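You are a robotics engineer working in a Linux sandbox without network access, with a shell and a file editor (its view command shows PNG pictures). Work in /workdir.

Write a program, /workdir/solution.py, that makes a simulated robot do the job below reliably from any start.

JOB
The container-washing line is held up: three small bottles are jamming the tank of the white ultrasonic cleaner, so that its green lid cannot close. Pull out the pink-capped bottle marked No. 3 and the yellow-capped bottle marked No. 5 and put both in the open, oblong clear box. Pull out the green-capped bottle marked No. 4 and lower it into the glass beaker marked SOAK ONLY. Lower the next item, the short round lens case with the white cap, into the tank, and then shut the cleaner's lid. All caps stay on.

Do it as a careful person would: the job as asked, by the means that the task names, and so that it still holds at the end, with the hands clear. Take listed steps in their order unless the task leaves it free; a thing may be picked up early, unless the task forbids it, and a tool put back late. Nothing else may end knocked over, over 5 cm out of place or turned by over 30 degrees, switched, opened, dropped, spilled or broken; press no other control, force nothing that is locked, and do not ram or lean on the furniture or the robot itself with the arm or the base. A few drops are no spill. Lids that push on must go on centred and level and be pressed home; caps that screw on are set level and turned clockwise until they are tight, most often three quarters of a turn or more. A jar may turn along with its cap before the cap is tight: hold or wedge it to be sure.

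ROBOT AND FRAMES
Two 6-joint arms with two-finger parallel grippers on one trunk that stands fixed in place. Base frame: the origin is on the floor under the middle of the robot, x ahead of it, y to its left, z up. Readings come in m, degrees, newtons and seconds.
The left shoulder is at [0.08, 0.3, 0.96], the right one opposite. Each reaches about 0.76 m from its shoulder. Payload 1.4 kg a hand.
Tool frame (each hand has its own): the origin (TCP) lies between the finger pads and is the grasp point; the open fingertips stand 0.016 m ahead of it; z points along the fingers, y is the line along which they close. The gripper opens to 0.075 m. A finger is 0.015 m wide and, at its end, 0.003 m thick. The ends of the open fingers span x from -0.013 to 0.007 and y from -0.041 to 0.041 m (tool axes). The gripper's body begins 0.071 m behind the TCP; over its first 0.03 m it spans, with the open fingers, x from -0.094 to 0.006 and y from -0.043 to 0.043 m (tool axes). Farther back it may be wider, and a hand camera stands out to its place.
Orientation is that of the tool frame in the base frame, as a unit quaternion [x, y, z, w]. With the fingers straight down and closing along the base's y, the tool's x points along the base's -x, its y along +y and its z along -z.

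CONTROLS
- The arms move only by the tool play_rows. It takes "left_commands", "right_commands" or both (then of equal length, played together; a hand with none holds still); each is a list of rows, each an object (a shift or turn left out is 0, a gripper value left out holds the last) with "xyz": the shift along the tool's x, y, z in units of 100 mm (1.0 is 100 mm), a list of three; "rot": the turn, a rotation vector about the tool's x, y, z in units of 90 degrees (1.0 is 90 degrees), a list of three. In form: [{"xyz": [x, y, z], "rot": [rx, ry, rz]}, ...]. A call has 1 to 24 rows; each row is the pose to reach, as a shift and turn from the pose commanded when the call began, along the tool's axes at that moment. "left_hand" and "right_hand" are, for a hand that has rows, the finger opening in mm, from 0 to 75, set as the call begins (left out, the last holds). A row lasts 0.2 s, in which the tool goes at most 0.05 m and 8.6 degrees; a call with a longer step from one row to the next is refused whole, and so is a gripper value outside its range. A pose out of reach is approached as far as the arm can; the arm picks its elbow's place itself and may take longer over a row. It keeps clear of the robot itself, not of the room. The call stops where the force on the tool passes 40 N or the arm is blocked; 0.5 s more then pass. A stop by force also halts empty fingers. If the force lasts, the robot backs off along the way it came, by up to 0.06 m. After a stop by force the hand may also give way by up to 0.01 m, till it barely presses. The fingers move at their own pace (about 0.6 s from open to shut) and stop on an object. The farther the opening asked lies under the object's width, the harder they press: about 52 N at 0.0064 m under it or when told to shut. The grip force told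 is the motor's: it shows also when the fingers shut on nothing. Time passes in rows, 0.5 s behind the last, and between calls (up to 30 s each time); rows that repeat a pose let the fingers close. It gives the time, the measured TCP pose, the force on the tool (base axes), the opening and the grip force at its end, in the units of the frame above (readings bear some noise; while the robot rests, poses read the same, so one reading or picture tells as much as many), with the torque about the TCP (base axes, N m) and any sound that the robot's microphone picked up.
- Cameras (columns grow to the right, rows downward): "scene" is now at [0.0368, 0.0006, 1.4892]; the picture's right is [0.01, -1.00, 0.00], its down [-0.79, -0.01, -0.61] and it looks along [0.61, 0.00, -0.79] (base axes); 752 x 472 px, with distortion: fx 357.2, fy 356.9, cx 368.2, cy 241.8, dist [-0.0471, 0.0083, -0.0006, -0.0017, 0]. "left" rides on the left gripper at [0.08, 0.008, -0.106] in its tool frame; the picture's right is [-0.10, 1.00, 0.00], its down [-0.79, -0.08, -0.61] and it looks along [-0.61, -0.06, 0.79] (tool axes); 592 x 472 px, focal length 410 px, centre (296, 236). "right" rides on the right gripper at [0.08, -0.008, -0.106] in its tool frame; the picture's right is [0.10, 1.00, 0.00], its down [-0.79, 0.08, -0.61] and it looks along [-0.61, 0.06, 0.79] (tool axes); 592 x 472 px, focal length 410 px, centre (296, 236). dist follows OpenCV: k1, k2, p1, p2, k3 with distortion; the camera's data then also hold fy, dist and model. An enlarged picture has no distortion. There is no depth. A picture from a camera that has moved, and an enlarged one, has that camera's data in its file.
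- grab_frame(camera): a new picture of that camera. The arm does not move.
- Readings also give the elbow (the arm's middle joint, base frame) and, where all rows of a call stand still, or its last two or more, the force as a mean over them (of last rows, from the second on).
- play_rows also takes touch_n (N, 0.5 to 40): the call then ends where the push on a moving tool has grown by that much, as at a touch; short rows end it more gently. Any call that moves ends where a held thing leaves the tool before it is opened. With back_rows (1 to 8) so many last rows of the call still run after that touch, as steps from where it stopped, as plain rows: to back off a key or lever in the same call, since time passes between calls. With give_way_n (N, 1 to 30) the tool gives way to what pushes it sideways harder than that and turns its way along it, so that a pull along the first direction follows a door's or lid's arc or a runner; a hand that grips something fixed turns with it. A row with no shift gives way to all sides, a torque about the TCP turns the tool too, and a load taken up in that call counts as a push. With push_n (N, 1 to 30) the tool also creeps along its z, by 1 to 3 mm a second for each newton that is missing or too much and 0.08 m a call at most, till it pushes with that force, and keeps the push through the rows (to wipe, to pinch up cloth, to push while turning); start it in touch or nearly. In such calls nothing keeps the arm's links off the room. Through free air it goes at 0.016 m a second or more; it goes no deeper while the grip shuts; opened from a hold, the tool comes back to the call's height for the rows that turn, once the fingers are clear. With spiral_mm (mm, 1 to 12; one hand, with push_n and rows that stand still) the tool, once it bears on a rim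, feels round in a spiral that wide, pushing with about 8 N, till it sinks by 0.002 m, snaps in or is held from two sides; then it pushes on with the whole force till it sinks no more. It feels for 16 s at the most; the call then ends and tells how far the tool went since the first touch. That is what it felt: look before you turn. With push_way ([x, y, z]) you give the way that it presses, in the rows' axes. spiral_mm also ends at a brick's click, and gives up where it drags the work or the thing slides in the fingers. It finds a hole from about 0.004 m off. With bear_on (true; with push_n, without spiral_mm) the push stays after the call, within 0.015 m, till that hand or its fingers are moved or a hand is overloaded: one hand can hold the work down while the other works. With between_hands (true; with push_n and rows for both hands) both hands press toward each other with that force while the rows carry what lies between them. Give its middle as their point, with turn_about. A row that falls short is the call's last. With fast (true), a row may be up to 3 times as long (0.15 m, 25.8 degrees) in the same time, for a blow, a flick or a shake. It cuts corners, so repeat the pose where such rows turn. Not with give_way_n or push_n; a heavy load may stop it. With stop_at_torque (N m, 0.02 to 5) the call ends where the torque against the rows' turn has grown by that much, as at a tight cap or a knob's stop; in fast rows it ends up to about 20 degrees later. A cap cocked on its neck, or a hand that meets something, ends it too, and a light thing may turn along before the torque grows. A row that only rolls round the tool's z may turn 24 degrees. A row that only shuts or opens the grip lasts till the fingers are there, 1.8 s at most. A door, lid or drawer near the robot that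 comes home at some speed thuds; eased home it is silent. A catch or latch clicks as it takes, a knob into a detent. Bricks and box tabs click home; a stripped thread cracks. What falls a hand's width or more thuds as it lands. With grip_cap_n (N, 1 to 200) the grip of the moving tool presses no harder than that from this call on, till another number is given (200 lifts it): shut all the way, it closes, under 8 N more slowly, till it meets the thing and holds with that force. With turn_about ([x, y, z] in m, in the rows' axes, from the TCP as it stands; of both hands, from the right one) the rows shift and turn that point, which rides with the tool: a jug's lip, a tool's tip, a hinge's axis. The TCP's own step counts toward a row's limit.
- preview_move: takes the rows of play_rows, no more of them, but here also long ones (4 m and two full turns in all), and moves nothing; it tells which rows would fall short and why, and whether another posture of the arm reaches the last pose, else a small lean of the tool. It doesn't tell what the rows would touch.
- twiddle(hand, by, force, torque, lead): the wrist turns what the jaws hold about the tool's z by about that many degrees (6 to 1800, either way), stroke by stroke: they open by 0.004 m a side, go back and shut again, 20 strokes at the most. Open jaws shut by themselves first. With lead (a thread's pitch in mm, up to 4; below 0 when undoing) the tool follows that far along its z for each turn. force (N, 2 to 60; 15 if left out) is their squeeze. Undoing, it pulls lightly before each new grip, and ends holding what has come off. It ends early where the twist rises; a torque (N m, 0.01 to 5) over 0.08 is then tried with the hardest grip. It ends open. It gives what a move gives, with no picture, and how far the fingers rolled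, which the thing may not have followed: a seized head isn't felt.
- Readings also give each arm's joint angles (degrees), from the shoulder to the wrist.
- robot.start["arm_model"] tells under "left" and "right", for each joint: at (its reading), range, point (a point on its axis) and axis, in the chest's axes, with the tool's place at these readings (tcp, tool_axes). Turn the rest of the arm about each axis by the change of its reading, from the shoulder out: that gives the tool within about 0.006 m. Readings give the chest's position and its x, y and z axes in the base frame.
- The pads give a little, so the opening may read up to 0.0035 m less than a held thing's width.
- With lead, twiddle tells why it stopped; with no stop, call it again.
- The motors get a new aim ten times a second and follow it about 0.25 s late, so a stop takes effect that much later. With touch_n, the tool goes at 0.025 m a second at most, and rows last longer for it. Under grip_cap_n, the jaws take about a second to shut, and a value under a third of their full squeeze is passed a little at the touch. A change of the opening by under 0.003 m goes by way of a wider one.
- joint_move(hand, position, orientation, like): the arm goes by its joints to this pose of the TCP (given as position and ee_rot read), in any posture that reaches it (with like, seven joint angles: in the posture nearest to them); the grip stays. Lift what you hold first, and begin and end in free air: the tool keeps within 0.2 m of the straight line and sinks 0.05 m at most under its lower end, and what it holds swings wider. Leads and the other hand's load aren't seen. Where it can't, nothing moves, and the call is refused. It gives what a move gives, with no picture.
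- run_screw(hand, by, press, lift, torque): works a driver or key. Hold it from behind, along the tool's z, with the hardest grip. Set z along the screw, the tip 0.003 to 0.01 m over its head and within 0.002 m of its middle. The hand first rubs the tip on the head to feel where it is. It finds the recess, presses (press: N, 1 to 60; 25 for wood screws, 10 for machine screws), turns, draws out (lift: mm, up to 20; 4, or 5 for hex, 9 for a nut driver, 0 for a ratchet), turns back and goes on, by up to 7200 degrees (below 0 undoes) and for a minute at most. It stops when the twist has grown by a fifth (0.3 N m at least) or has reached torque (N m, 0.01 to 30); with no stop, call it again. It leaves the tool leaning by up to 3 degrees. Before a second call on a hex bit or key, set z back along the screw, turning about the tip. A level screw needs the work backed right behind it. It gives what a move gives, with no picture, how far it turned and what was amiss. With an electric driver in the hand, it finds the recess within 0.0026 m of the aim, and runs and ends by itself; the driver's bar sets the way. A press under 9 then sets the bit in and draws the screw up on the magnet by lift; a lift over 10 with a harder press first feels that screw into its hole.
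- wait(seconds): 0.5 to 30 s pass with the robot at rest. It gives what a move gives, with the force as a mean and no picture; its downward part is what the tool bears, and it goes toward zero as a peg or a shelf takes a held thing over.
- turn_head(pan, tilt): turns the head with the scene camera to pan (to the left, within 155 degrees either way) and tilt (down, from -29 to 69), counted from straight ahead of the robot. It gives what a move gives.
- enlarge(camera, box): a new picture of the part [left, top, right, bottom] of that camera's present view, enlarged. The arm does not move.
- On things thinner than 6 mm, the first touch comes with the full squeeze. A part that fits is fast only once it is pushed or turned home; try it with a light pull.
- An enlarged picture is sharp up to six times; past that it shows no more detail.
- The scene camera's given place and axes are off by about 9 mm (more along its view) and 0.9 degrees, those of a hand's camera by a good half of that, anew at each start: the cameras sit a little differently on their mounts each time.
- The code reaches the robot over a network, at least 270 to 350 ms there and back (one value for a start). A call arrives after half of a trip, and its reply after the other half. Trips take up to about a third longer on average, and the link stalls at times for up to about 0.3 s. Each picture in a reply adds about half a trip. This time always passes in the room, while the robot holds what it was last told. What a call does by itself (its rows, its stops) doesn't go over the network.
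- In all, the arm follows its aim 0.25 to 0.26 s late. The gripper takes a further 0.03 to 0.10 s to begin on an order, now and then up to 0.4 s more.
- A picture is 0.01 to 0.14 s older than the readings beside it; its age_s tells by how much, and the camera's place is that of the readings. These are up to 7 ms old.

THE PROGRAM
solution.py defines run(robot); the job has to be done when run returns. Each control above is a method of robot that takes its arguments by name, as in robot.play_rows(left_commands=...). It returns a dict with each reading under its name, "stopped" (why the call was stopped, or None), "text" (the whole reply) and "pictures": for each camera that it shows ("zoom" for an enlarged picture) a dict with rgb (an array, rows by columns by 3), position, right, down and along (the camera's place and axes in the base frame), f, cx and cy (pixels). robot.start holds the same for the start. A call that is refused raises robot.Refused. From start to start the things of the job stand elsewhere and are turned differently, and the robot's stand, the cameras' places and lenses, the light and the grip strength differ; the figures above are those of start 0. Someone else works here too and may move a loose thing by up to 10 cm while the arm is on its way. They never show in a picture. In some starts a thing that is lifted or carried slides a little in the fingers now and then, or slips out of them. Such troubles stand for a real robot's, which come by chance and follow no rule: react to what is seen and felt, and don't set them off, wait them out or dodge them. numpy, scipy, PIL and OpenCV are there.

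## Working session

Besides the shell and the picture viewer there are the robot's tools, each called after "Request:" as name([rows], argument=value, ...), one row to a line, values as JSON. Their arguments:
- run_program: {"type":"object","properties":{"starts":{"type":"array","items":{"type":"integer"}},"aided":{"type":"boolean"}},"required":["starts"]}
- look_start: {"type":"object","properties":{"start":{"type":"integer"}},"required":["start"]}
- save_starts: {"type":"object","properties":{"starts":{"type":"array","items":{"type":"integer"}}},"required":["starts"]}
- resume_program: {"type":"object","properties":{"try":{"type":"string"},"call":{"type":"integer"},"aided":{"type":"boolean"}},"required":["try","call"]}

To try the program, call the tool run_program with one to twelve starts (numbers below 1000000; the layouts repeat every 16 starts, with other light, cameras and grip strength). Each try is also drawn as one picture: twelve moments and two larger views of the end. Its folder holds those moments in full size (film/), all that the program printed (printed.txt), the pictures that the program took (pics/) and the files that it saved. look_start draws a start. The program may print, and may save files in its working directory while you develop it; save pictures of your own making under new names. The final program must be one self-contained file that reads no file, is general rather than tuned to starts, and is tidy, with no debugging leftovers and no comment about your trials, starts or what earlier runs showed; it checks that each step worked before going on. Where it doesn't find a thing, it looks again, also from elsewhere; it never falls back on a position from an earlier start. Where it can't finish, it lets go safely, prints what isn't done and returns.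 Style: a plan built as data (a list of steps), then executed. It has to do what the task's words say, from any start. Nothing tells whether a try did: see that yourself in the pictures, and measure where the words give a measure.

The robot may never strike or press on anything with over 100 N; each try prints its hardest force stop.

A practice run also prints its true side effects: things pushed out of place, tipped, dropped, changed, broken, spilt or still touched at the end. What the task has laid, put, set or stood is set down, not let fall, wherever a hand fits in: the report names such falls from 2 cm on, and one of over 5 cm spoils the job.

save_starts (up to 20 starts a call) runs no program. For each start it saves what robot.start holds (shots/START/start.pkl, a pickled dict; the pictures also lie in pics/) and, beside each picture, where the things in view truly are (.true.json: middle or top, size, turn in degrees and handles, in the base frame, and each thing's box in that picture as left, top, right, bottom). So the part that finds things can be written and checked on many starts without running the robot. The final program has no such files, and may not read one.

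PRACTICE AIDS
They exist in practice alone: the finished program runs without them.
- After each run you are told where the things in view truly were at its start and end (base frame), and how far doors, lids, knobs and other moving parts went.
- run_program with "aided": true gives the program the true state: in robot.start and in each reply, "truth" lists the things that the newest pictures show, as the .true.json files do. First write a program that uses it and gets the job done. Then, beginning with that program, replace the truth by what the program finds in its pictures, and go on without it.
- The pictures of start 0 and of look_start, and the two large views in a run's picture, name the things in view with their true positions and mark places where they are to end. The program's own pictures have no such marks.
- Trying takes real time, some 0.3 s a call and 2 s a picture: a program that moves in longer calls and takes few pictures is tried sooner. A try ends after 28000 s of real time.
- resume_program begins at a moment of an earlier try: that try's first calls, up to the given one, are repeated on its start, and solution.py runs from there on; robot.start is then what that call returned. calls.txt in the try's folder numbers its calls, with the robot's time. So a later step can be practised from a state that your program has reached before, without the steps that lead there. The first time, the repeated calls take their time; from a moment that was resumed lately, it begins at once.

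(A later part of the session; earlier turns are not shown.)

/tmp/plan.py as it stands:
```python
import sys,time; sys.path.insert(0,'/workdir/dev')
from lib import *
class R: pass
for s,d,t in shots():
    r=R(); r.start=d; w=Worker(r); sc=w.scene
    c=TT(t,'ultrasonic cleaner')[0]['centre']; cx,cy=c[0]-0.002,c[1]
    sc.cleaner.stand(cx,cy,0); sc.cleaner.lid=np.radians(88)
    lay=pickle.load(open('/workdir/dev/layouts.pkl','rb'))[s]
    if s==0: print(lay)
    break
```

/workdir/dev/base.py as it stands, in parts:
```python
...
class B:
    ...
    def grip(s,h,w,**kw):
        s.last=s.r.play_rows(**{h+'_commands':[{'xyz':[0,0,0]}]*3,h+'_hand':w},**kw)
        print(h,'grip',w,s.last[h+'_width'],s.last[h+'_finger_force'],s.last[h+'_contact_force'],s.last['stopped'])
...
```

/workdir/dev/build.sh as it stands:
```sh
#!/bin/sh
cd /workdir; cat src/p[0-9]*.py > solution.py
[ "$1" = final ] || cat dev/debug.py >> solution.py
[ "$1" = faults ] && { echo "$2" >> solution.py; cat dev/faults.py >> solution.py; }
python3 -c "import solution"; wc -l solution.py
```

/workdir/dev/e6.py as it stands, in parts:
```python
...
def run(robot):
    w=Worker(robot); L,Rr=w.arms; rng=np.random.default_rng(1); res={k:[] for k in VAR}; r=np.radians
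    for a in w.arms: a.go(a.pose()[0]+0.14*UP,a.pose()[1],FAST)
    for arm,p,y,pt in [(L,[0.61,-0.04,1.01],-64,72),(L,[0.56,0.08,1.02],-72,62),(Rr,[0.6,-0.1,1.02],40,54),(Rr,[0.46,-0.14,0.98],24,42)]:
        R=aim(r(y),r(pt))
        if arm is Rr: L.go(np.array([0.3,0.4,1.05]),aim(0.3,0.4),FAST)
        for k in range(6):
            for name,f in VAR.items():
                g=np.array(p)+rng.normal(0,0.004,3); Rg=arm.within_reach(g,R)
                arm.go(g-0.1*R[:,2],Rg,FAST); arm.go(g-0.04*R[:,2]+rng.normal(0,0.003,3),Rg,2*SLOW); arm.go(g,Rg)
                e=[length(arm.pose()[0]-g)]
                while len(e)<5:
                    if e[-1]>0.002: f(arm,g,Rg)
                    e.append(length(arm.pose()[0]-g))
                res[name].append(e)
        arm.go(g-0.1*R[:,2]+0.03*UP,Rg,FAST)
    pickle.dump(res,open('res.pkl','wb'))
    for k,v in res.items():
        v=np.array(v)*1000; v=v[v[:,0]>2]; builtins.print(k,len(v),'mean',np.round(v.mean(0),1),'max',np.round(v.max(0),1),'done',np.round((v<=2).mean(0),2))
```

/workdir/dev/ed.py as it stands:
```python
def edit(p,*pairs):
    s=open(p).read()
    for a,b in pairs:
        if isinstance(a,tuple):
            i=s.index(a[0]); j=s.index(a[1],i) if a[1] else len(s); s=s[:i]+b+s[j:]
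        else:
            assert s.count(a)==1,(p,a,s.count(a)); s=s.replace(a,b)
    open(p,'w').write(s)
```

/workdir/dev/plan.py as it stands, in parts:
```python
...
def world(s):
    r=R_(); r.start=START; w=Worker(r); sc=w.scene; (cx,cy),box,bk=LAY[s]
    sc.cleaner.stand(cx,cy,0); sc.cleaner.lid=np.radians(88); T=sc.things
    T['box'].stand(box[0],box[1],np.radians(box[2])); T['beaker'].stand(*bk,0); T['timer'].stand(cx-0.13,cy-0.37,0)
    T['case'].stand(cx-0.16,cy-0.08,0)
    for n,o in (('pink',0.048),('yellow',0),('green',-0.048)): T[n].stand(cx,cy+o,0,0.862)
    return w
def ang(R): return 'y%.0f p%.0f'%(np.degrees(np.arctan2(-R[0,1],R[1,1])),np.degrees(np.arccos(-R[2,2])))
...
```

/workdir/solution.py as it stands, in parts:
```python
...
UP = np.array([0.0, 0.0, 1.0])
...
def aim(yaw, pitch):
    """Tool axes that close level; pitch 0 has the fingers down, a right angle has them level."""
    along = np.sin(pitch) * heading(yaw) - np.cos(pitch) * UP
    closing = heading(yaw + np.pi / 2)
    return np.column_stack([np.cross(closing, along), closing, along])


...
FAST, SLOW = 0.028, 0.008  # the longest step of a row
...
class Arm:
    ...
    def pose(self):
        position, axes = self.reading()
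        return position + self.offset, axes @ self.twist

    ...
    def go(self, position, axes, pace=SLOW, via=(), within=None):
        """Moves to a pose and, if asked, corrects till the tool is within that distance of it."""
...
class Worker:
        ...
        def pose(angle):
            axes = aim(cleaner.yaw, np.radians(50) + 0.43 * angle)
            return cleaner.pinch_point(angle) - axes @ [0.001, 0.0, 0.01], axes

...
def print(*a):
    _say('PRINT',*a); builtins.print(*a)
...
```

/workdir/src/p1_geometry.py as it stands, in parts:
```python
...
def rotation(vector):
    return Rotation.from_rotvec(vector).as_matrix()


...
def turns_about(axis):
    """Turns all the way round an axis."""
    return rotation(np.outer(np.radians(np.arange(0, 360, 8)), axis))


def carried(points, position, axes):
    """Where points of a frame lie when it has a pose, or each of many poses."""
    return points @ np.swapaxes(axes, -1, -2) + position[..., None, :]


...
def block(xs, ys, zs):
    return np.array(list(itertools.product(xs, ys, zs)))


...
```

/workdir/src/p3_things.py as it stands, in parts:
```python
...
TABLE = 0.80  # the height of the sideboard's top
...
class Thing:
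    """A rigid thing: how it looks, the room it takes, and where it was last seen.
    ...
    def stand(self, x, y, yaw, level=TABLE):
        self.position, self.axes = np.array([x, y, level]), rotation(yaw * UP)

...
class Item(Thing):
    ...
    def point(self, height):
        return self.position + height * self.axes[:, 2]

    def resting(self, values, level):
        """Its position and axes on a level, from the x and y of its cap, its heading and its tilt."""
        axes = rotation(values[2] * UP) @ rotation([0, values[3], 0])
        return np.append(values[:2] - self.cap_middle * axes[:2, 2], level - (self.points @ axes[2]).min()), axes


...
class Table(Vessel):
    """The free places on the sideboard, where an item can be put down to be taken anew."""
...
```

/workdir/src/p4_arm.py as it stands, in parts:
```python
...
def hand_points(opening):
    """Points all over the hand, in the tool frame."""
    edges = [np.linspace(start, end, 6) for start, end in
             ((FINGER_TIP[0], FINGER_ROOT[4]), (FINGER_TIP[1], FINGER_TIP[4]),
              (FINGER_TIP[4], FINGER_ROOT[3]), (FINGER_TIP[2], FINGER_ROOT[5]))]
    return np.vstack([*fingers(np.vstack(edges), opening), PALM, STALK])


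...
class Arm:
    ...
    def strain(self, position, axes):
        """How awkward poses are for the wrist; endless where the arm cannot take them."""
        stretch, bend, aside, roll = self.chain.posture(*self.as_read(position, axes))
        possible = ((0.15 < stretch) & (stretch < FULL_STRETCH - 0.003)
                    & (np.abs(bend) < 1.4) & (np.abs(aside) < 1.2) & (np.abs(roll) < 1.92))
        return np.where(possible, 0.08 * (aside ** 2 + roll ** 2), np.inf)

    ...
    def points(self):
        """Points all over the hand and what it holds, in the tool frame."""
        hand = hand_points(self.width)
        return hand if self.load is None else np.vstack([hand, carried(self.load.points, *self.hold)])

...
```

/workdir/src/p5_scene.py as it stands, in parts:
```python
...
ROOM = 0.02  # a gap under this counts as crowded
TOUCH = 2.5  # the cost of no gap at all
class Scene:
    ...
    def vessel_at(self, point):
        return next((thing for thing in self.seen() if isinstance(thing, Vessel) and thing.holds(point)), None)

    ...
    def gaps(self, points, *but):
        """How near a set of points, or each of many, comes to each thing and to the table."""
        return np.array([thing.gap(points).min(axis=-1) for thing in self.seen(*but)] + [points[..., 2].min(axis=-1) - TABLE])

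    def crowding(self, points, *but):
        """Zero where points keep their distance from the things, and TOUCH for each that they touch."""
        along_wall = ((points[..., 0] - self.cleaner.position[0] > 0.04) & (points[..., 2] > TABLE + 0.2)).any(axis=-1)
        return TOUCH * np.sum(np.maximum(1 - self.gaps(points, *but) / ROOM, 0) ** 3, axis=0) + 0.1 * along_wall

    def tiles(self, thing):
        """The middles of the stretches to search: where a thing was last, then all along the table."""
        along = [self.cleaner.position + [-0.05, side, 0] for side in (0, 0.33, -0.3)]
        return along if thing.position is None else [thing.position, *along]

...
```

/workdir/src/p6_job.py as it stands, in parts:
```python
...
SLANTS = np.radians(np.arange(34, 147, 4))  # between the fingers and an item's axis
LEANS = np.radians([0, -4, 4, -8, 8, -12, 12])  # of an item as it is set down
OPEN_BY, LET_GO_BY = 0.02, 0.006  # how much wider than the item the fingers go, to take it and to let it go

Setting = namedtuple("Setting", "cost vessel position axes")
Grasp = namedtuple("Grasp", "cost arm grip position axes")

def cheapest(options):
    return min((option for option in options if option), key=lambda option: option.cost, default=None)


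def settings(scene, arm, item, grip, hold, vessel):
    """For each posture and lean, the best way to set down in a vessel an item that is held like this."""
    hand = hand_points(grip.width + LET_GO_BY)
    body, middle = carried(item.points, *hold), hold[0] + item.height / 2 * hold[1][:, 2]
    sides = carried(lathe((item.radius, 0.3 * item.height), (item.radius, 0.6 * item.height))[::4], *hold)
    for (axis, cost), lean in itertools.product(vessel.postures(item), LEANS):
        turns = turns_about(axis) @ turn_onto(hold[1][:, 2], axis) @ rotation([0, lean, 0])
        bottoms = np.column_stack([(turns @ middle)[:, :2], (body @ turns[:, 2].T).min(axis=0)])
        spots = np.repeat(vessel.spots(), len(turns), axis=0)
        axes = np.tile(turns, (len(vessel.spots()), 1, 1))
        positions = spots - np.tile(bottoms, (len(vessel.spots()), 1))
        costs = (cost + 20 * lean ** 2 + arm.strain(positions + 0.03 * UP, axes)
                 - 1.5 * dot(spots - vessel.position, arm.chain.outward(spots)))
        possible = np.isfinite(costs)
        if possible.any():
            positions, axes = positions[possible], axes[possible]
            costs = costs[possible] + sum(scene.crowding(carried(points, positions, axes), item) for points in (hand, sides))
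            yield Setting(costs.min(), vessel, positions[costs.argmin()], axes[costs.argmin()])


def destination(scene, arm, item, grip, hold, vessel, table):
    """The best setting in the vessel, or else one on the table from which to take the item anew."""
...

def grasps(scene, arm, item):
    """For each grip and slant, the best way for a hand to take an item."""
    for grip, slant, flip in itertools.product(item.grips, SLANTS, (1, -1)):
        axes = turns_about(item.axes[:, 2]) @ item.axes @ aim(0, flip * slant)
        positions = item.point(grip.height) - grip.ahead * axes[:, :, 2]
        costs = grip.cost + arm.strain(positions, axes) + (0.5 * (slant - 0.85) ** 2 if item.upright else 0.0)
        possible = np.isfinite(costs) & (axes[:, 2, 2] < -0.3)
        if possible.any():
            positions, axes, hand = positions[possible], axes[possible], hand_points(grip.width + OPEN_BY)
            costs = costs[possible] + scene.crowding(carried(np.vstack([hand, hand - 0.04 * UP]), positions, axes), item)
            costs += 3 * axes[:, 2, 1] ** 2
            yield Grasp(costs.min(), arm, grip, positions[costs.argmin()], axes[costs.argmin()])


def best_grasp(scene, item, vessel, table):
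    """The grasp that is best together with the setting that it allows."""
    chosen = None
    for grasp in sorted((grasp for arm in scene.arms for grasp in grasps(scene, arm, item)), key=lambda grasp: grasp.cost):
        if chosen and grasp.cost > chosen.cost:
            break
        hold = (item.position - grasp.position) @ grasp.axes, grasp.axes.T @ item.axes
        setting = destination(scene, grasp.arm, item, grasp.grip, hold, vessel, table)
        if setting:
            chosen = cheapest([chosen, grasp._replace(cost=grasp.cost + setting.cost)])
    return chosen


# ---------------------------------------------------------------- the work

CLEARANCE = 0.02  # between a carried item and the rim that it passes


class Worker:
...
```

```bash
cd /workdir; python3 - <<'E'
import sys; sys.path.insert(0,'dev')
from ed import edit
edit('dev/e6.py',("    for a in w.arms: a.go(a.pose()[0]+0.14*UP,a.pose()[1],FAST)\n","    for a in w.arms: a.go(a.pose()[0]+0.1*UP,a.pose()[1],FAST); a.go(np.array([0.33,a.pose()[0][1],1.06]),aim(0,0.9),FAST)\n"))
E
dev/build.sh; cat dev/e6.py >> solution.py; python3 -c "import solution"; python3 - <<'E'
import pickle
L=pickle.load(open('/workdir/dev/layouts.pkl','rb'))
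for s in range(16): print(s,L[s])
print(99124%16,17218%16)
E
```

```text
1570 solution.py
0 (array([0.6 , 0.04]), (0.493, 0.336, 35.0), [0.588, -0.207])
1 (array([0.6 , 0.04]), (0.536, 0.298, -66.0), [0.564, -0.152])
2 (array([ 0.65, -0.06]), (0.506, 0.2, -109.0), [0.521, -0.248])
3 (array([0.65, 0.04]), (0.556, 0.274, 14.0), [0.495, -0.147])
4 (array([ 0.6 , -0.01]), (0.502, 0.19, 160.0), [0.539, -0.266])
5 (array([ 0.65, -0.06]), (0.559, 0.214, -16.0), [0.495, -0.259])
6 (array([ 0.65, -0.01]), (0.578, 0.32, 56.0), [0.57, -0.218])
7 (array([ 0.6 , -0.01]), (0.573, 0.305, -89.0), [0.419, -0.245])
8 (array([ 0.65, -0.06]), (0.548, 0.231, -94.0), [0.629, -0.258])
9 (array([ 0.65, -0.01]), (0.573, 0.221, 134.0), [0.597, -0.255])
10 (array([ 0.65, -0.01]), (0.646, 0.198, 4.0), [0.474, -0.256])
11 (array([ 0.65, -0.01]), (0.689, 0.256, 169.0), [0.482, -0.194])
12 (array([ 0.65, -0.01]), (0.604, 0.274, 73.0), [0.516, -0.265])
13 (array([ 0.65, -0.06]), (0.634, 0.164, -97.0), [0.464, -0.223])
14 (array([ 0.65, -0.01]), (0.525, 0.196, -150.0), [0.62, -0.34])
15 (array([0.65, 0.04]), (0.487, 0.395, -173.0), [0.496, -0.182])
4 2
```

Request:
run_program(starts=[17218,250005], aided=true)

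```text
start 17218: the program ran to its end; ended at 1117 s after 503 calls; force stops 0; side effects: none; picture: runs/016_start17218/film.png
truly, at the start (base frame, m): travel bottle middle [0.65, -0.012, 0.902], turned -90.0 degrees; travel box middle [0.506, 0.2, 0.83], turned -109.0 degrees; travel bottle middle [0.65, -0.06, 0.902], turned -90.0 degrees; travel bottle middle [0.65, -0.108, 0.902], turned -90.0 degrees; soaking beaker middle [0.521, -0.248, 0.847], turned 44.0 degrees; lens case middle [0.49, -0.14, 0.818], turned -90.0 degrees; ultrasonic cleaner middle [0.652, -0.06, 0.859], turned -90.0 degrees; ultrasonic cleaner lid middle [0.717, -0.06, 0.99], turned to 88.0 degrees (shut 0.0, open 105.0); dial middle [0.52, -0.43, 0.848], turned to 0.0 degrees (shut 0.0, open 355.0); lens case cap middle [0.49, -0.14, 0.833], turned -90.0 degrees; kitchen timer middle [0.52, -0.43, 0.817], turned -90.0 degrees; sponge middle [0.52, 0.44, 0.816]; ultrasonic cleaner start key middle [0.582, -0.104, 0.853], slid to -0.0 (shut 0.0, open 0.002); travel bottle cap middle [0.65, -0.108, 0.935], turned -90.0 degrees; ultrasonic cleaner time key middle [0.582, -0.016, 0.853], slid to -0.0 (shut 0.0, open 0.002); spray bottle trigger middle [0.713, 0.32, 1.025], turned to -0.0 degrees (shut 0.0, open 20.0)
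truly, at the end (base frame, m): travel bottle middle [0.65, -0.012, 0.902], turned -90.0 degrees; travel box middle [0.506, 0.2, 0.83], turned -109.0 degrees; travel bottle middle [0.65, -0.06, 0.902], turned -90.0 degrees; travel bottle middle [0.65, -0.108, 0.902], turned -90.0 degrees; soaking beaker middle [0.521, -0.248, 0.847], turned 44.0 degrees; ultrasonic cleaner middle [0.652, -0.06, 0.859], turned -90.0 degrees; ultrasonic cleaner lid middle [0.717, -0.06, 0.99], turned to 88.0 degrees (shut 0.0, open 105.0); lens case cap middle [0.49, -0.14, 0.833], turned -90.0 degrees; travel bottle cap middle [0.65, -0.108, 0.935], turned -90.0 degrees; ultrasonic cleaner start key middle [0.582, -0.104, 0.853], slid to -0.0 (shut 0.0, open 0.002); travel bottle cap middle [0.65, -0.06, 0.935], turned -90.0 degrees; sponge middle [0.52, 0.44, 0.816]; travel bottle cap middle [0.65, -0.012, 0.935], turned -90.0 degrees; ultrasonic cleaner time key middle [0.582, -0.016, 0.853], slid to -0.0 (shut 0.0, open 0.002); dial middle [0.52, -0.43, 0.848], turned to 0.0 degrees (shut 0.0, open 355.0); kitchen timer middle [0.52, -0.43, 0.817], turned -90.0 degrees
truly, parts that move: ultrasonic cleaner lid turns from 0 (shut) to 105 (open) degrees: 88 at the start, 88 to 88 on the way, 88 at the end; dial turns from 0 (shut) to 355 (open) degrees: 0 at the start, 0 to 0 on the way, 0 at the end; ultrasonic cleaner start key slides from 0 (shut) to 2 (open) mm: -0 at the start, -0 to -0 on the way, -0 at the end; ultrasonic cleaner time key slides from 0 (shut) to 2 (open) mm: -0 at the start, -0 to -0 on the way, -0 at the end; spray bottle trigger turns from 0 (shut) to 20 (open) degrees: -0 at the start, -0 to -0 on the way, -0 at the end
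old 13 mean [2.7 2.3 1.9 1.8 1.7] max [4.1 5.8 4.  5.4 5.2] done [0.   0.62 0.69 0.85 0.85]
t.5 12 mean [3.1 3.  2.1 2.1 2.3] max [5.1 4.6 4.7 5.7 6.6] done [0.   0.25 0.75 0.75 0.83]
t.75 13 mean [3.  2.7 2.4 1.9 1.3] max [4.  5.  5.7 4.8 2.1] done [0.   0.46 0.62 0.77 0.85]
cart 10 mean [2.7 3.5 3.6 2.9 1.6] max [3.6 4.7 7.7 6.7 2.6] done [0.  0.1 0.5 0.6 0.7]
wrist 11 mean [3.2 3.7 2.1 1.7 1.7] max [5.4 8.1 5.2 5.1 5.2] done [0.   0.27 0.64 0.91 0.91]

start 250005: the program ran to its end; ended at 1155 s after 517 calls; force stops 0; side effects: none; picture: runs/016_start250005/film.png
truly, at the start (base frame, m): travel bottle middle [0.65, -0.012, 0.902], turned -90.0 degrees; travel box middle [0.559, 0.214, 0.83], turned -16.0 degrees; travel bottle middle [0.65, -0.06, 0.902], turned -90.0 degrees; travel bottle middle [0.65, -0.108, 0.902], turned -90.0 degrees; soaking beaker middle [0.495, -0.259, 0.847], turned 80.0 degrees; lens case middle [0.49, -0.14, 0.818], turned -90.0 degrees; ultrasonic cleaner middle [0.652, -0.06, 0.859], turned -90.0 degrees; ultrasonic cleaner lid middle [0.717, -0.06, 0.99], turned to 88.0 degrees (shut 0.0, open 105.0); dial middle [0.52, -0.43, 0.848], turned to 0.0 degrees (shut 0.0, open 355.0); lens case cap middle [0.49, -0.14, 0.833], turned -90.0 degrees; kitchen timer middle [0.52, -0.43, 0.817], turned -90.0 degrees; sponge middle [0.52, 0.44, 0.816]; ultrasonic cleaner start key middle [0.582, -0.104, 0.853], slid to -0.0 (shut 0.0, open 0.002); travel bottle cap middle [0.65, -0.108, 0.935], turned -90.0 degrees; ultrasonic cleaner time key middle [0.582, -0.016, 0.853], slid to -0.0 (shut 0.0, open 0.002); spray bottle trigger middle [0.713, 0.32, 1.025], turned to -0.0 degrees (shut 0.0, open 20.0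)
truly, at the end (base frame, m): travel bottle middle [0.65, -0.012, 0.902], turned -90.0 degrees; travel box middle [0.559, 0.214, 0.83], turned -16.0 degrees; travel bottle middle [0.65, -0.06, 0.902], turned -90.0 degrees; travel bottle middle [0.65, -0.108, 0.902], turned -90.0 degrees; soaking beaker middle [0.495, -0.259, 0.847], turned 80.0 degrees; ultrasonic cleaner middle [0.652, -0.06, 0.859], turned -90.0 degrees; ultrasonic cleaner lid middle [0.717, -0.06, 0.99], turned to 88.0 degrees (shut 0.0, open 105.0); lens case cap middle [0.49, -0.14, 0.833], turned -90.0 degrees; travel bottle cap middle [0.65, -0.108, 0.935], turned -90.0 degrees; ultrasonic cleaner start key middle [0.582, -0.104, 0.853], slid to -0.0 (shut 0.0, open 0.002); travel bottle cap middle [0.65, -0.06, 0.935], turned -90.0 degrees; sponge middle [0.52, 0.44, 0.816]; travel bottle cap middle [0.65, -0.012, 0.935], turned -90.0 degrees; ultrasonic cleaner time key middle [0.582, -0.016, 0.853], slid to -0.0 (shut 0.0, open 0.002); dial middle [0.52, -0.43, 0.848], turned to 0.0 degrees (shut 0.0, open 355.0); kitchen timer middle [0.52, -0.43, 0.817], turned -90.0 degrees
truly, parts that move: ultrasonic cleaner lid turns from 0 (shut) to 105 (open) degrees: 88 at the start, 88 to 88 on the way, 88 at the end; dial turns from 0 (shut) to 355 (open) degrees: 0 at the start, 0 to 0 on the way, 0 at the end; ultrasonic cleaner start key slides from 0 (shut) to 2 (open) mm: -0 at the start, -0 to -0 on the way, -0 at the end; ultrasonic cleaner time key slides from 0 (shut) to 2 (open) mm: -0 at the start, -0 to -0 on the way, -0 at the end; spray bottle trigger turns from 0 (shut) to 20 (open) degrees: -0 at the start, -0 to -0 on the way, -0 at the end
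old 12 mean [2.7 2.1 1.5 1.4 1.4] max [3.7 4.8 3.5 3.6 3.8] done [0.   0.42 0.67 0.83 0.83]
t.5 9 mean [3.8 3.4 1.8 1.5 1.4] max [6.2 6.  4.5 3.7 2.7] done [0.   0.22 0.67 0.89 0.89]
t.75 14 mean [2.9 3.  2.1 1.8 2.1] max [5.1 5.4 3.5 3.  5.7] done [0.   0.21 0.5  0.71 0.79]
cart 14 mean [3.5 3.1 3.4 2.3 1.6] max [ 6.6  5.  12.1  5.8  4.9] done [0.   0.14 0.57 0.57 0.79]
wrist 14 mean [3.5 2.3 1.6 1.5 1.7] max [6.8 5.2 3.  3.1 4.5] done [0.   0.5  0.79 0.86 0.86]
```

```bash
cd /workdir; for d in runs/012_*; do echo == $d; grep -E "PRINT|grasp|find (pink|yellow|green|lens)" $d/trace.txt | cut -c1-190 | awk 'f||/fault drop/{f=1; if(n++<9)print}'; done; ls runs/012_start129 | head -20
```

```text
== runs/012_start129
 127.7 PRINT fault drop yellow-capped bottle foot [-0.0448  0.0082  0.1549]
 132.8 PRINT Trouble (put the yellow-capped bottle No. 5 in the clear box): the arm was stopped: (made up) the held thing left
 151.8 find lens case True v44 q0.71 [ 0.4198 -0.0448  0.8   ] err [-20.0, -5.0, 0.0] tilt 0/0  0.3s
 151.8 find pink-capped bottle True v45 q0.96 [0.5292 0.2627 0.804 ] err [-13.0, -2.0, 0.0] tilt 0/0  0.1s
 151.8 find yellow-capped bottle True v46 q0.69 [0.542  0.0598 0.8842] err [-17.0, -5.0, 1.0] tilt 90/96  0.3s
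 151.8 find green-capped bottle True v47 q0.91 [ 0.5812 -0.0143  0.862 ] err [-19.0, -6.0, 0.0] tilt 0/0  0.1s
 151.8 find yellow-capped bottle True v52 q [0.542  0.0599 0.8839] err [-17.0, -4.0, 1.0] tilt 90/96  1.1s
 151.8   grasp yellow-capped bottle ('left', 6.27, 0.0815, 0.006) table 2 0.8s
 185.8 PRINT Trouble (put the yellow-capped bottle No. 5 in the clear box): the yellow-capped bottle is not where it was seen
== runs/012_start130
 195.2 PRINT fault drop green-capped bottle foot [ 0.0334 -0.0905  0.1651]
 199.8 PRINT Trouble (lower the green-capped bottle No. 4 into the beaker): the arm was stopped: (made up) the held thing left
 217.3 find lens case True v61 q0.72 [ 0.4975 -0.1458  0.8   ] err [8.0, -6.0, 0.0] tilt 0/0  0.3s
 217.3 find pink-capped bottle True v62 q0.97 [0.5264 0.229  0.804 ] err [10.0, -4.0, 0.0] tilt 0/0  0.1s
 217.3 find yellow-capped bottle True v63 q0.95 [0.5042 0.1648 0.804 ] err [10.0, -5.0, 0.0] tilt 0/0  0.1s
 217.3 find green-capped bottle True v64 q0.88 [ 0.6718 -0.1138  0.8805] err [6.0, -5.0, 0.0] tilt 90/92  0.3s
 217.3 find green-capped bottle True v66 q0.88 [ 0.6713 -0.1138  0.8807] err [6.0, -5.0, 0.0] tilt 90/92  0.3s
 217.3   grasp green-capped bottle ('left', 4.54, 0.0775, 0.006) table 1 0.8s
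 242.8 PRINT Trouble (lower the green-capped bottle No. 4 into the beaker): the green-capped bottle is not where it was seen
== runs/012_start131
  55.1 PRINT fault drop pink-capped bottle foot [-0.0034  0.0683  0.1353]
  59.8 PRINT Trouble (put the pink-capped bottle No. 3 in the clear box): the arm was stopped: (made up) the held thing left
  78.8 find lens case True v27 q0.74 [ 0.4943 -0.0429  0.8   ] err [4.0, -3.0, 0.0] tilt 0/0  0.3s
  78.8 find pink-capped bottle True v28 q0.87 [0.6494 0.0972 0.862 ] err [5.0, -4.0, 0.0] tilt 0/0  0.5s
  78.8 find yellow-capped bottle True v29 q0.90 [0.6551 0.0359 0.862 ] err [5.0, -4.0, 0.0] tilt 0/0  0.1s
  78.8 find green-capped bottle True v30 q0.86 [ 0.6548 -0.0122  0.862 ] err [5.0, -4.0, 0.0] tilt 0/0  0.1s
  78.8 find pink-capped bottle True v32 q0.84 [0.6492 0.0972 0.862 ] err [5.0, -4.0, 0.0] tilt 0/0  0.1s
  78.8   grasp pink-capped bottle ('left', 0.31, 0.076, 0.0) table None 0.2s
 151.4 find pink-capped bottle True v39 q0.93 [0.5961 0.2777 0.804 ] err [11.0, -2.0, 0.0] tilt 0/0  0.1s
== runs/012_start132
  61.5 PRINT fault drop pink-capped bottle foot [-0.0133  0.0169  0.156 ]
  66.8 PRINT Trouble (put the pink-capped bottle No. 3 in the clear box): the arm was stopped: (made up) the held thing left
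  88.3 find lens case True v28 q0.72 [ 0.4422 -0.0961  0.8   ] err [2.0, -6.0, 0.0] tilt 0/0  0.3s
  88.3 find pink-capped bottle True v29 q0.87 [0.5838 0.004  0.8725] err [2.0, -6.0, 0.0] tilt 44/47  0.4s
  88.3 find yellow-capped bottle True v30 q0.75 [ 0.6062 -0.0277  0.862 ] err [5.0, -11.0, -1.0] tilt 9/0  0.1s
  88.3 find green-capped bottle True v31 q0.88 [ 0.603  -0.0639  0.862 ] err [3.0, -6.0, 0.0] tilt 0/0  0.1s
  88.3 find pink-capped bottle True v33 q0.86 [0.5839 0.0041 0.8725] err [2.0, -6.0, 0.0] tilt 44/46  0.4s
  88.3   grasp pink-capped bottle ('left', 2.44, 0.0775, 0.006) table 2 0.4s
 128.9 PRINT Trouble (put the pink-capped bottle No. 3 in the clear box): the left hand stays 15 mm from its goal
calls.txt
film
film.png
ov
pics
printed.txt
solution.py
trace.txt
views.pkl
```

```bash
cd /workdir; mkdir -p old/src_v2a; cp src/* old/src_v2a/; cat > dev/fallen.py <<'E'
import sys,time; sys.path.insert(0,'/workdir/dev')
from plan import *
def fallen(w,n,rng,where):
    sc=w.scene; it=sc.things[n]; c=sc.cleaner
    for _ in range(20000):
        if where=='tank':
            v=[*(c.position[:2]+rng.uniform(-1,1,2)*[0.04,0.075]),rng.uniform(0,6.28),np.pi/2]; lvl=TABLE+c.floor
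        elif where=='lean':
            v=[*(c.position[:2]+rng.uniform(-1,1,2)*[0.05,0.085]),rng.uniform(0,6.28),rng.uniform(0.3,0.9)]; lvl=TABLE+c.floor
        else:
            v=[c.position[0]+rng.uniform(-0.19,0.05),c.position[1]+rng.uniform(-0.3,0.35),rng.uniform(0,6.28),np.pi/2]; lvl=TABLE
        p,R=it.resting(np.array(v),lvl); pts=carried(it.points,p,R)
        g=sc.gaps(pts[pts[:,2]>lvl+0.006],it)[:-1].min()
        if g>0 and (where!='lean' or sc.gaps(pts[(it.points[:,2]>0.045)],it)[:-1].min()<0.002) and (where!='table' or sc.vessel_at(p) is None):
            it.position,it.axes=p,R; return
def setup(s,n):
    w=world(s); T=w.scene.things; b=T['box']
    for m,o in (('pink',0.032),('yellow',-0.032)):
        if m==n: break
        T[m].stand(*(b.position+b.axes[:,0]*o)[:2],0,0.804)
    return w
def table_of(w):
    sc=w.scene; c=sc.cleaner.position
    pl=[m+d for m in sc.tiles(Thing('',[],0,0)) for d in block([-0.085,-0.05],[-0.1,-0.05,0,0.05,0.1],[0])]
    pl=[p for p in pl if sc.gaps(p+block([-0.05,0,0.05],[-0.05,0,0.05],[0.01]))[:-1].min()>0.005 and p[1]-c[1]<0.4]
    return Table(np.array(pl)) if pl else None
if __name__=='__main__':
    rng=np.random.default_rng(0)
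    for where in sys.argv[1].split(','):
        out=[]
        for k in range(int(sys.argv[2])):
            s=k%16; n=['pink','yellow','green'][k%3]; w=setup(s,n); fallen(w,n,rng,where); sc=w.scene; it=sc.things[n]; v=sc.things['beaker' if n=='green' else 'box']
            t=time.time(); tb=table_of(w); g=best_grasp(sc,it,v,tb)
            desc='%2d %s cx%.2f at %s hd %4.0f tilt %.0f'%(s,n[0],sc.cleaner.position[0],np.round(1000*(it.middle-sc.cleaner.position)[:2]),np.degrees(np.arctan2(it.axes[1,2],it.axes[0,2])),np.degrees(np.arccos(it.axes[2,2])))
            if g is None: print(desc,'NONE','%.1fs'%(time.time()-t)); out.append(0); continue
            hold=getattr(g,'hold',None) or ((it.position-g.position)@g.axes,g.axes.T@it.axes)
            st=destination(sc,g.arm,it,g.grip,hold,v,tb)
            gap=sc.gaps(carried(hand_points(getattr(g,'opening',g.grip.width+OPEN_BY)),g.position,g.axes),it).min()
            print(desc,g.arm.side[0],'%.0f'%(1000*g.grip.height),ang(g.axes),'c%.1f gap %.0f'%(g.cost,1000*gap),'open %.0f'%(1000*getattr(g,'opening',0)),st.vessel.name,'%.1fs'%(time.time()-t)); out.append(gap>-0.0005)
        print(where,np.mean(out))
E
python3 dev/fallen.py tank,lean,table 16
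```

```text
 0 p cx0.60 at [38. 43.] hd -164 tilt 90 l 35 y16 p39 c13.6 gap -11 open 0 sideboard 0.7s
 1 y cx0.60 at [ 4. 47.] hd    1 tilt 90 l 35 y1 p43 c10.4 gap -4 open 0 sideboard 2.4s
 2 g cx0.65 at [-47. -17.] hd   10 tilt 90 r 82 y10 p41 c7.2 gap 0 open 0 sideboard 0.6s
 3 p cx0.65 at [-19.  14.] hd   81 tilt 90 l 82 y81 p35 c10.0 gap -10 open 0 clear box 0.9s
 4 y cx0.60 at [-0. 29.] hd   50 tilt 90 l 78 y50 p42 c9.5 gap -4 open 0 sideboard 2.6s
 5 g cx0.65 at [-3. -7.] hd   -7 tilt 90 r 78 y-7 p52 c7.9 gap 2 open 0 sideboard 1.1s
 6 p cx0.65 at [11. 77.] hd -115 tilt 90 l 78 y-115 p65 c12.0 gap -10 open 0 clear box 5.5s
 7 y cx0.60 at [  9. -36.] hd  103 tilt 90 l 82 y-77 p56 c7.3 gap -8 open 0 clear box 0.5s
 8 g cx0.65 at [31. 79.] hd -116 tilt 90 r 78 y64 p51 c9.5 gap -9 open 0 sideboard 0.8s
 9 p cx0.65 at [ 1. 50.] hd   17 tilt 90 l 78 y17 p52 c14.7 gap -11 open 0 sideboard 3.2s
10 y cx0.65 at [-6. 17.] hd   78 tilt 90 l 78 y78 p34 c9.0 gap -9 open 0 clear box 0.9s
11 g cx0.65 at [-40.  13.] hd   -5 tilt 90 l 78 y-5 p46 c8.6 gap -2 open 0 sideboard 1.4s
12 p cx0.65 at [24. 19.] hd   93 tilt 90 l 78 y93 p44 c8.5 gap -8 open 0 clear box 0.6s
13 y cx0.65 at [-15.  24.] hd   97 tilt 90 l 78 y-83 p47 c11.6 gap -9 open 0 sideboard 6.2s
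14 g cx0.65 at [ -5. -72.] hd  101 tilt 90 l 78 y-79 p58 c11.7 gap -11 open 0 sideboard 11.4s
15 p cx0.65 at [-4. 15.] hd   67 tilt 90 l 78 y67 p41 c10.3 gap -10 open 0 clear box 2.0s
tank 0.125
 0 p cx0.60 at [-5. 62.] hd   83 tilt 20 l 82 y-78 p69 c0.7 gap 13 open 0 clear box 0.6s
 1 y cx0.60 at [-21.  57.] hd  123 tilt 35 l 82 y-54 p69 c0.9 gap 8 open 0 clear box 0.6s
 2 g cx0.65 at [19. 37.] hd  -52 tilt 50 r 78 y-17 p53 c3.8 gap 7 open 0 sideboard 4.0s
 3 p cx0.65 at [-30.  44.] hd   95 tilt 19 l 78 y-66 p60 c0.3 gap 13 open 0 clear box 0.5s
 4 y cx0.60 at [-29.  -6.] hd  122 tilt 19 l 78 y-39 p64 c0.2 gap 14 open 0 clear box 1.5s
 5 g cx0.65 at [ -4. -58.] hd  -72 tilt 38 r 82 y-46 p48 c5.5 gap -2 open 0 sideboard 2.9s
 6 p cx0.65 at [28. 47.] hd   52 tilt 29 l 82 y16 p61 c2.1 gap 4 open 0 clear box 0.7s
 7 y cx0.60 at [ 18. -22.] hd  -18 tilt 48 r 82 y11 p49 c7.7 gap -5 open 0 sideboard 0.8s
 8 g cx0.65 at [-27.   1.] hd  159 tilt 29 r 82 y-17 p67 c1.4 gap 13 open 0 beaker 2.4s
 9 p cx0.65 at [-14.  59.] hd  121 tilt 40 l 82 y-37 p72 c3.6 gap -1 open 0 clear box 0.4s
10 y cx0.65 at [ 2. 64.] hd -176 tilt 21 l 78 y-15 p70 c0.3 gap 14 open 0 clear box 1.3s
11 g cx0.65 at [25. -2.] hd   -2 tilt 42 r 35 y10 p54 c5.7 gap 11 open 0 sideboard 2.9s
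12 p cx0.65 at [26. 25.] hd  -51 tilt 47 r 78 y-14 p58 c10.9 gap -1 open 0 sideboard 0.9s
13 y cx0.65 at [-23.  13.] hd -176 tilt 49 l 82 y-140 p34 c9.2 gap -9 open 0 clear box 1.1s
14 g cx0.65 at [29. 41.] hd   35 tilt 24 l 82 y-2 p60 c2.3 gap 7 open 0 sideboard 1.8s
15 p cx0.65 at [29. 54.] hd   72 tilt 22 l 82 y26 p60 c1.2 gap 7 open 0 clear box 0.5s
lean 0.6875
 0 p cx0.60 at [-136.   26.] hd  113 tilt 90 l 78 y-67 p52 c1.7 gap 4 open 0 clear box 1.1s
 1 y cx0.60 at [ -39. -286.] hd   69 tilt 90 r 35 y69 p20 c6.9 gap 3 open 0 sideboard 4.2s
 2 g cx0.65 at [-148.  101.] hd   60 tilt 90 l 78 y-120 p16 c4.7 gap 4 open 0 sideboard 4.7s
 3 p cx0.65 at [  -7. -263.] hd  164 tilt 90 r 78 y-16 p20 c4.4 gap 4 open 0 sideboard 0.8s
 4 y cx0.60 at [  13. -295.] hd  177 tilt 90 r 78 y-3 p48 c6.3 gap -1 open 0 sideboard 2.2s
 5 g cx0.65 at [ 60. 226.] hd  166 tilt 90 l 82 y-14 p36 c14.0 gap -5 open 0 sideboard 0.4s
 6 p cx0.65 at [-157. -196.] hd  110 tilt 90 l 78 y-70 p48 c1.9 gap 3 open 0 clear box 2.5s
 7 y cx0.60 at [ -58. -164.] hd -163 tilt 90 r 78 y17 p16 c4.4 gap 4 open 0 sideboard 1.4s
 8 g cx0.65 at [-101.  -69.] hd  -82 tilt 90 r 78 y-82 p16 c3.8 gap 6 open 0 sideboard 3.2s
 9 p cx0.65 at [ 69. 151.] hd -156 tilt 90 l 78 y24 p44 c12.8 gap -7 open 0 clear box 0.4s
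10 y cx0.65 at [  69. -159.] hd  157 tilt 90 r 78 y-23 p39 c8.3 gap -5 open 0 sideboard 0.6s
11 g cx0.65 at [ -65. -182.] hd -114 tilt 90 r 78 y66 p20 c3.6 gap 4 open 0 sideboard 1.1s
12 p cx0.65 at [ -5. 199.] hd -150 tilt 90 l 78 y30 p48 c6.2 gap -4 open 0 clear box 0.5s
13 y cx0.65 at [-99. -79.] hd   89 tilt 90 r 78 y89 p31 c7.6 gap -2 open 0 sideboard 1.8s
14 g cx0.65 at [ -2. 129.] hd -179 tilt 90 l 78 y1 p44 c8.7 gap -0 open 0 sideboard 0.7s
15 p cx0.65 at [  42. -156.] hd  115 tilt 90 r 78 y-65 p45 c14.0 gap -7 open 0 sideboard 1.7s
table 0.5625
```

```bash
cd /workdir; python3 - <<'E'
import sys; sys.path.insert(0,'dev')
from ed import edit
edit('src/p6_job.py',
('''OPEN_BY, LET_GO_BY = 0.02, 0.006  # how much wider than the item the fingers go, to take it and to let it go
''','''SKEWS = np.radians([0, -15, 15, -30, 30])  # by which closing fingers swing a fallen item round
OPEN_BY, LET_GO_BY = 0.02, 0.006  # how much wider than the item the fingers go, to take it and to let it go
'''),
('Grasp = namedtuple("Grasp", "cost arm grip position axes")','Grasp = namedtuple("Grasp", "cost arm grip opening position axes hold")'),
(('def grasps(scene, arm, item):','# ---------------------------------------------------------------- the work'),
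'''def grasps(scene, arm, item):
    """For each grip and slant, the best way for a hand to take an item without touching anything else."""
    for grip, skew, slant, flip in itertools.product(item.grips, [0.0] if item.upright else SKEWS, SLANTS, (1, -1)):
        item_axes = rotation(skew * UP) @ item.axes
        axes = turns_about(item_axes[:, 2]) @ item_axes @ aim(0, flip * slant)
        positions = item.point(grip.height) - grip.ahead * axes[:, :, 2]
        costs = (grip.cost + 3 * skew ** 2 + 3 * axes[:, 2, 1] ** 2 + 0.5 * item.upright * (slant - 0.85) ** 2
                 + arm.strain(positions, axes) + np.where(axes[:, 2, 2] < -0.3, 0, np.inf))
        possible = np.isfinite(costs)
        if possible.any():
            opening = grip.width / np.cos(skew) + 0.02 * abs(np.tan(skew)) + OPEN_BY * (1 if item.upright else 0.6)
            positions, axes, hand = positions[possible], axes[possible], hand_points(opening)
            costs = costs[possible] + scene.crowding(carried(np.vstack([hand, hand - 0.04 * UP]), positions, axes), item)
            position, axes = positions[costs.argmin()], axes[costs.argmin()]
            foot = item.point(grip.height) - grip.height * item_axes[:, 2]
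            if np.isfinite(costs.min()):
                yield Grasp(costs.min(), arm, grip, opening, position, axes, ((foot - position) @ axes, axes.T @ item_axes))


def best_grasp(scene, item, vessel, table):
    """The grasp that is best together with the setting that it allows."""
    chosen = None
    for grasp in sorted((grasp for arm in scene.arms for grasp in grasps(scene, arm, item)), key=lambda grasp: grasp.cost):
        if chosen and grasp.cost > chosen.cost:
            break
        setting = destination(scene, grasp.arm, item, grasp.grip, grasp.hold, vessel, table)
        if setting:
            chosen = cheapest([chosen, grasp._replace(cost=grasp.cost + setting.cost)])
    return chosen


'''),
('''            yield Setting(costs.min(), vessel, positions[costs.argmin()], axes[costs.argmin()])''',
'''            if np.isfinite(costs.min()):
                yield Setting(costs.min(), vessel, positions[costs.argmin()], axes[costs.argmin()])'''))
edit('src/p5_scene.py',
(('    def crowding(self','    def tiles('),
'''    def crowding(self, points, *but):
        """Zero where points keep their distance from the things, TOUCH for each that they touch, endless inside one."""
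        gaps = self.gaps(points, *but)
        along_wall = ((points[..., 0] - self.cleaner.position[0] > 0.04) & (points[..., 2] > TABLE + 0.2)).any(axis=-1)
        return np.sum(np.where(gaps < -0.001, np.inf, TOUCH * np.maximum(1 - gaps / ROOM, 0) ** 3), axis=0) + 0.1 * along_wall

'''))
E
python3 dev/fallen.py tank,lean,table 16
```

```text
 0 p cx0.60 at [38. 43.] hd -164 tilt 90 NONE 0.8s
 1 y cx0.60 at [ 4. 47.] hd    1 tilt 90 NONE 0.7s
 2 g cx0.65 at [-47. -17.] hd   10 tilt 90 r 78 y10 p39 c7.3 gap -0 open 37 sideboard 0.8s
 3 p cx0.65 at [-19.  14.] hd   81 tilt 90 NONE 1.0s
 4 y cx0.60 at [-0. 29.] hd   50 tilt 90 NONE 0.9s
 5 g cx0.65 at [-3. -7.] hd   -7 tilt 90 r 78 y8 p49 c7.1 gap 2 open 44 sideboard 0.9s
 6 p cx0.65 at [11. 77.] hd -115 tilt 90 NONE 0.9s
 7 y cx0.60 at [  9. -36.] hd  103 tilt 90 NONE 1.1s
 8 g cx0.65 at [31. 79.] hd -116 tilt 90 NONE 0.8s
 9 p cx0.65 at [ 1. 50.] hd   17 tilt 90 NONE 0.6s
10 y cx0.65 at [-6. 17.] hd   78 tilt 90 NONE 0.9s
11 g cx0.65 at [-40.  13.] hd   -5 tilt 90 NONE 0.7s
12 p cx0.65 at [24. 19.] hd   93 tilt 90 NONE 0.9s
13 y cx0.65 at [-15.  24.] hd   97 tilt 90 NONE 1.0s
14 g cx0.65 at [ -5. -72.] hd  101 tilt 90 NONE 1.0s
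15 p cx0.65 at [-4. 15.] hd   67 tilt 90 NONE 0.9s
tank 0.125
 0 p cx0.60 at [-5. 62.] hd   83 tilt 20 l 76 y-86 p66 c0.6 gap 11 open 44 clear box 1.1s
 1 y cx0.60 at [-21.  57.] hd  123 tilt 35 l 82 y-54 p69 c0.9 gap 8 open 37 clear box 1.0s
 2 g cx0.65 at [19. 37.] hd  -52 tilt 50 r 78 y-24 p51 c3.6 gap 8 open 44 sideboard 10.4s
 3 p cx0.65 at [-30.  44.] hd   95 tilt 19 l 78 y-66 p68 c0.3 gap 14 open 37 clear box 0.9s
 4 y cx0.60 at [-29.  -6.] hd  122 tilt 19 l 76 y-24 p66 c0.2 gap 14 open 37 clear box 1.2s
 5 g cx0.65 at [ -4. -58.] hd  -72 tilt 38 r 82 y68 p71 c3.5 gap 4 open 53 beaker 3.4s
 6 p cx0.65 at [28. 47.] hd   52 tilt 29 l 82 y16 p61 c1.9 gap 5 open 37 clear box 1.3s
 7 y cx0.60 at [ 18. -22.] hd  -18 tilt 48 r 82 y7 p51 c9.3 gap 0 open 53 sideboard 0.8s
 8 g cx0.65 at [-27.   1.] hd  159 tilt 29 r 82 y-17 p67 c1.4 gap 13 open 37 beaker 7.9s
 9 p cx0.65 at [-14.  59.] hd  121 tilt 40 l 82 y-37 p72 c3.1 gap -0 open 37 clear box 0.9s
10 y cx0.65 at [ 2. 64.] hd -176 tilt 21 l 78 y-15 p70 c0.3 gap 14 open 37 clear box 1.8s
11 g cx0.65 at [25. -2.] hd   -2 tilt 42 r 35 y10 p54 c5.7 gap 11 open 46 sideboard 5.1s
12 p cx0.65 at [26. 25.] hd  -51 tilt 47 NONE 0.5s
13 y cx0.65 at [-23.  13.] hd -176 tilt 49 NONE 0.8s
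14 g cx0.65 at [29. 41.] hd   35 tilt 24 l 82 y-2 p60 c2.1 gap 8 open 37 sideboard 5.4s
15 p cx0.65 at [29. 54.] hd   72 tilt 22 l 82 y26 p60 c1.1 gap 8 open 37 clear box 0.8s
lean 0.875
 0 p cx0.60 at [-136.   26.] hd  113 tilt 90 l 78 y-67 p52 c1.6 gap 4 open 37 clear box 2.6s
 1 y cx0.60 at [ -39. -286.] hd   69 tilt 90 r 78 y84 p40 c5.9 gap 5 open 44 sideboard 14.4s
 2 g cx0.65 at [-148.  101.] hd   60 tilt 90 l 78 y-105 p16 c4.4 gap 4 open 44 sideboard 15.8s
 3 p cx0.65 at [  -7. -263.] hd  164 tilt 90 r 78 y-1 p24 c3.8 gap 3 open 44 sideboard 2.4s
 4 y cx0.60 at [  13. -295.] hd  177 tilt 90 r 82 y-3 p44 c6.3 gap -0 open 37 sideboard 1.8s
 5 g cx0.65 at [ 60. 226.] hd  166 tilt 90 NONE 0.5s
 6 p cx0.65 at [-157. -196.] hd  110 tilt 90 l 78 y-70 p44 c1.9 gap 4 open 37 clear box 5.8s
 7 y cx0.60 at [ -58. -164.] hd -163 tilt 90 r 78 y17 p16 c4.4 gap 4 open 37 sideboard 5.9s
 8 g cx0.65 at [-101.  -69.] hd  -82 tilt 90 r 78 y-97 p16 c3.3 gap 6 open 44 sideboard 9.1s
 9 p cx0.65 at [ 69. 151.] hd -156 tilt 90 NONE 0.6s
10 y cx0.65 at [  69. -159.] hd  157 tilt 90 r 35 y7 p52 c5.5 gap 2 open 63 sideboard 1.0s
11 g cx0.65 at [ -65. -182.] hd -114 tilt 90 r 78 y-99 p20 c3.0 gap 6 open 44 sideboard 8.7s
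12 p cx0.65 at [ -5. 199.] hd -150 tilt 90 l 82 y-120 p18 c8.2 gap -1 open 53 clear box 1.1s
13 y cx0.65 at [-99. -79.] hd   89 tilt 90 r 78 y89 p29 c6.0 gap -1 open 37 sideboard 4.8s
14 g cx0.65 at [ -2. 129.] hd -179 tilt 90 l 78 y1 p44 c8.3 gap 0 open 37 sideboard 1.7s
15 p cx0.65 at [  42. -156.] hd  115 tilt 90 NONE 0.9s
table 0.6875
```

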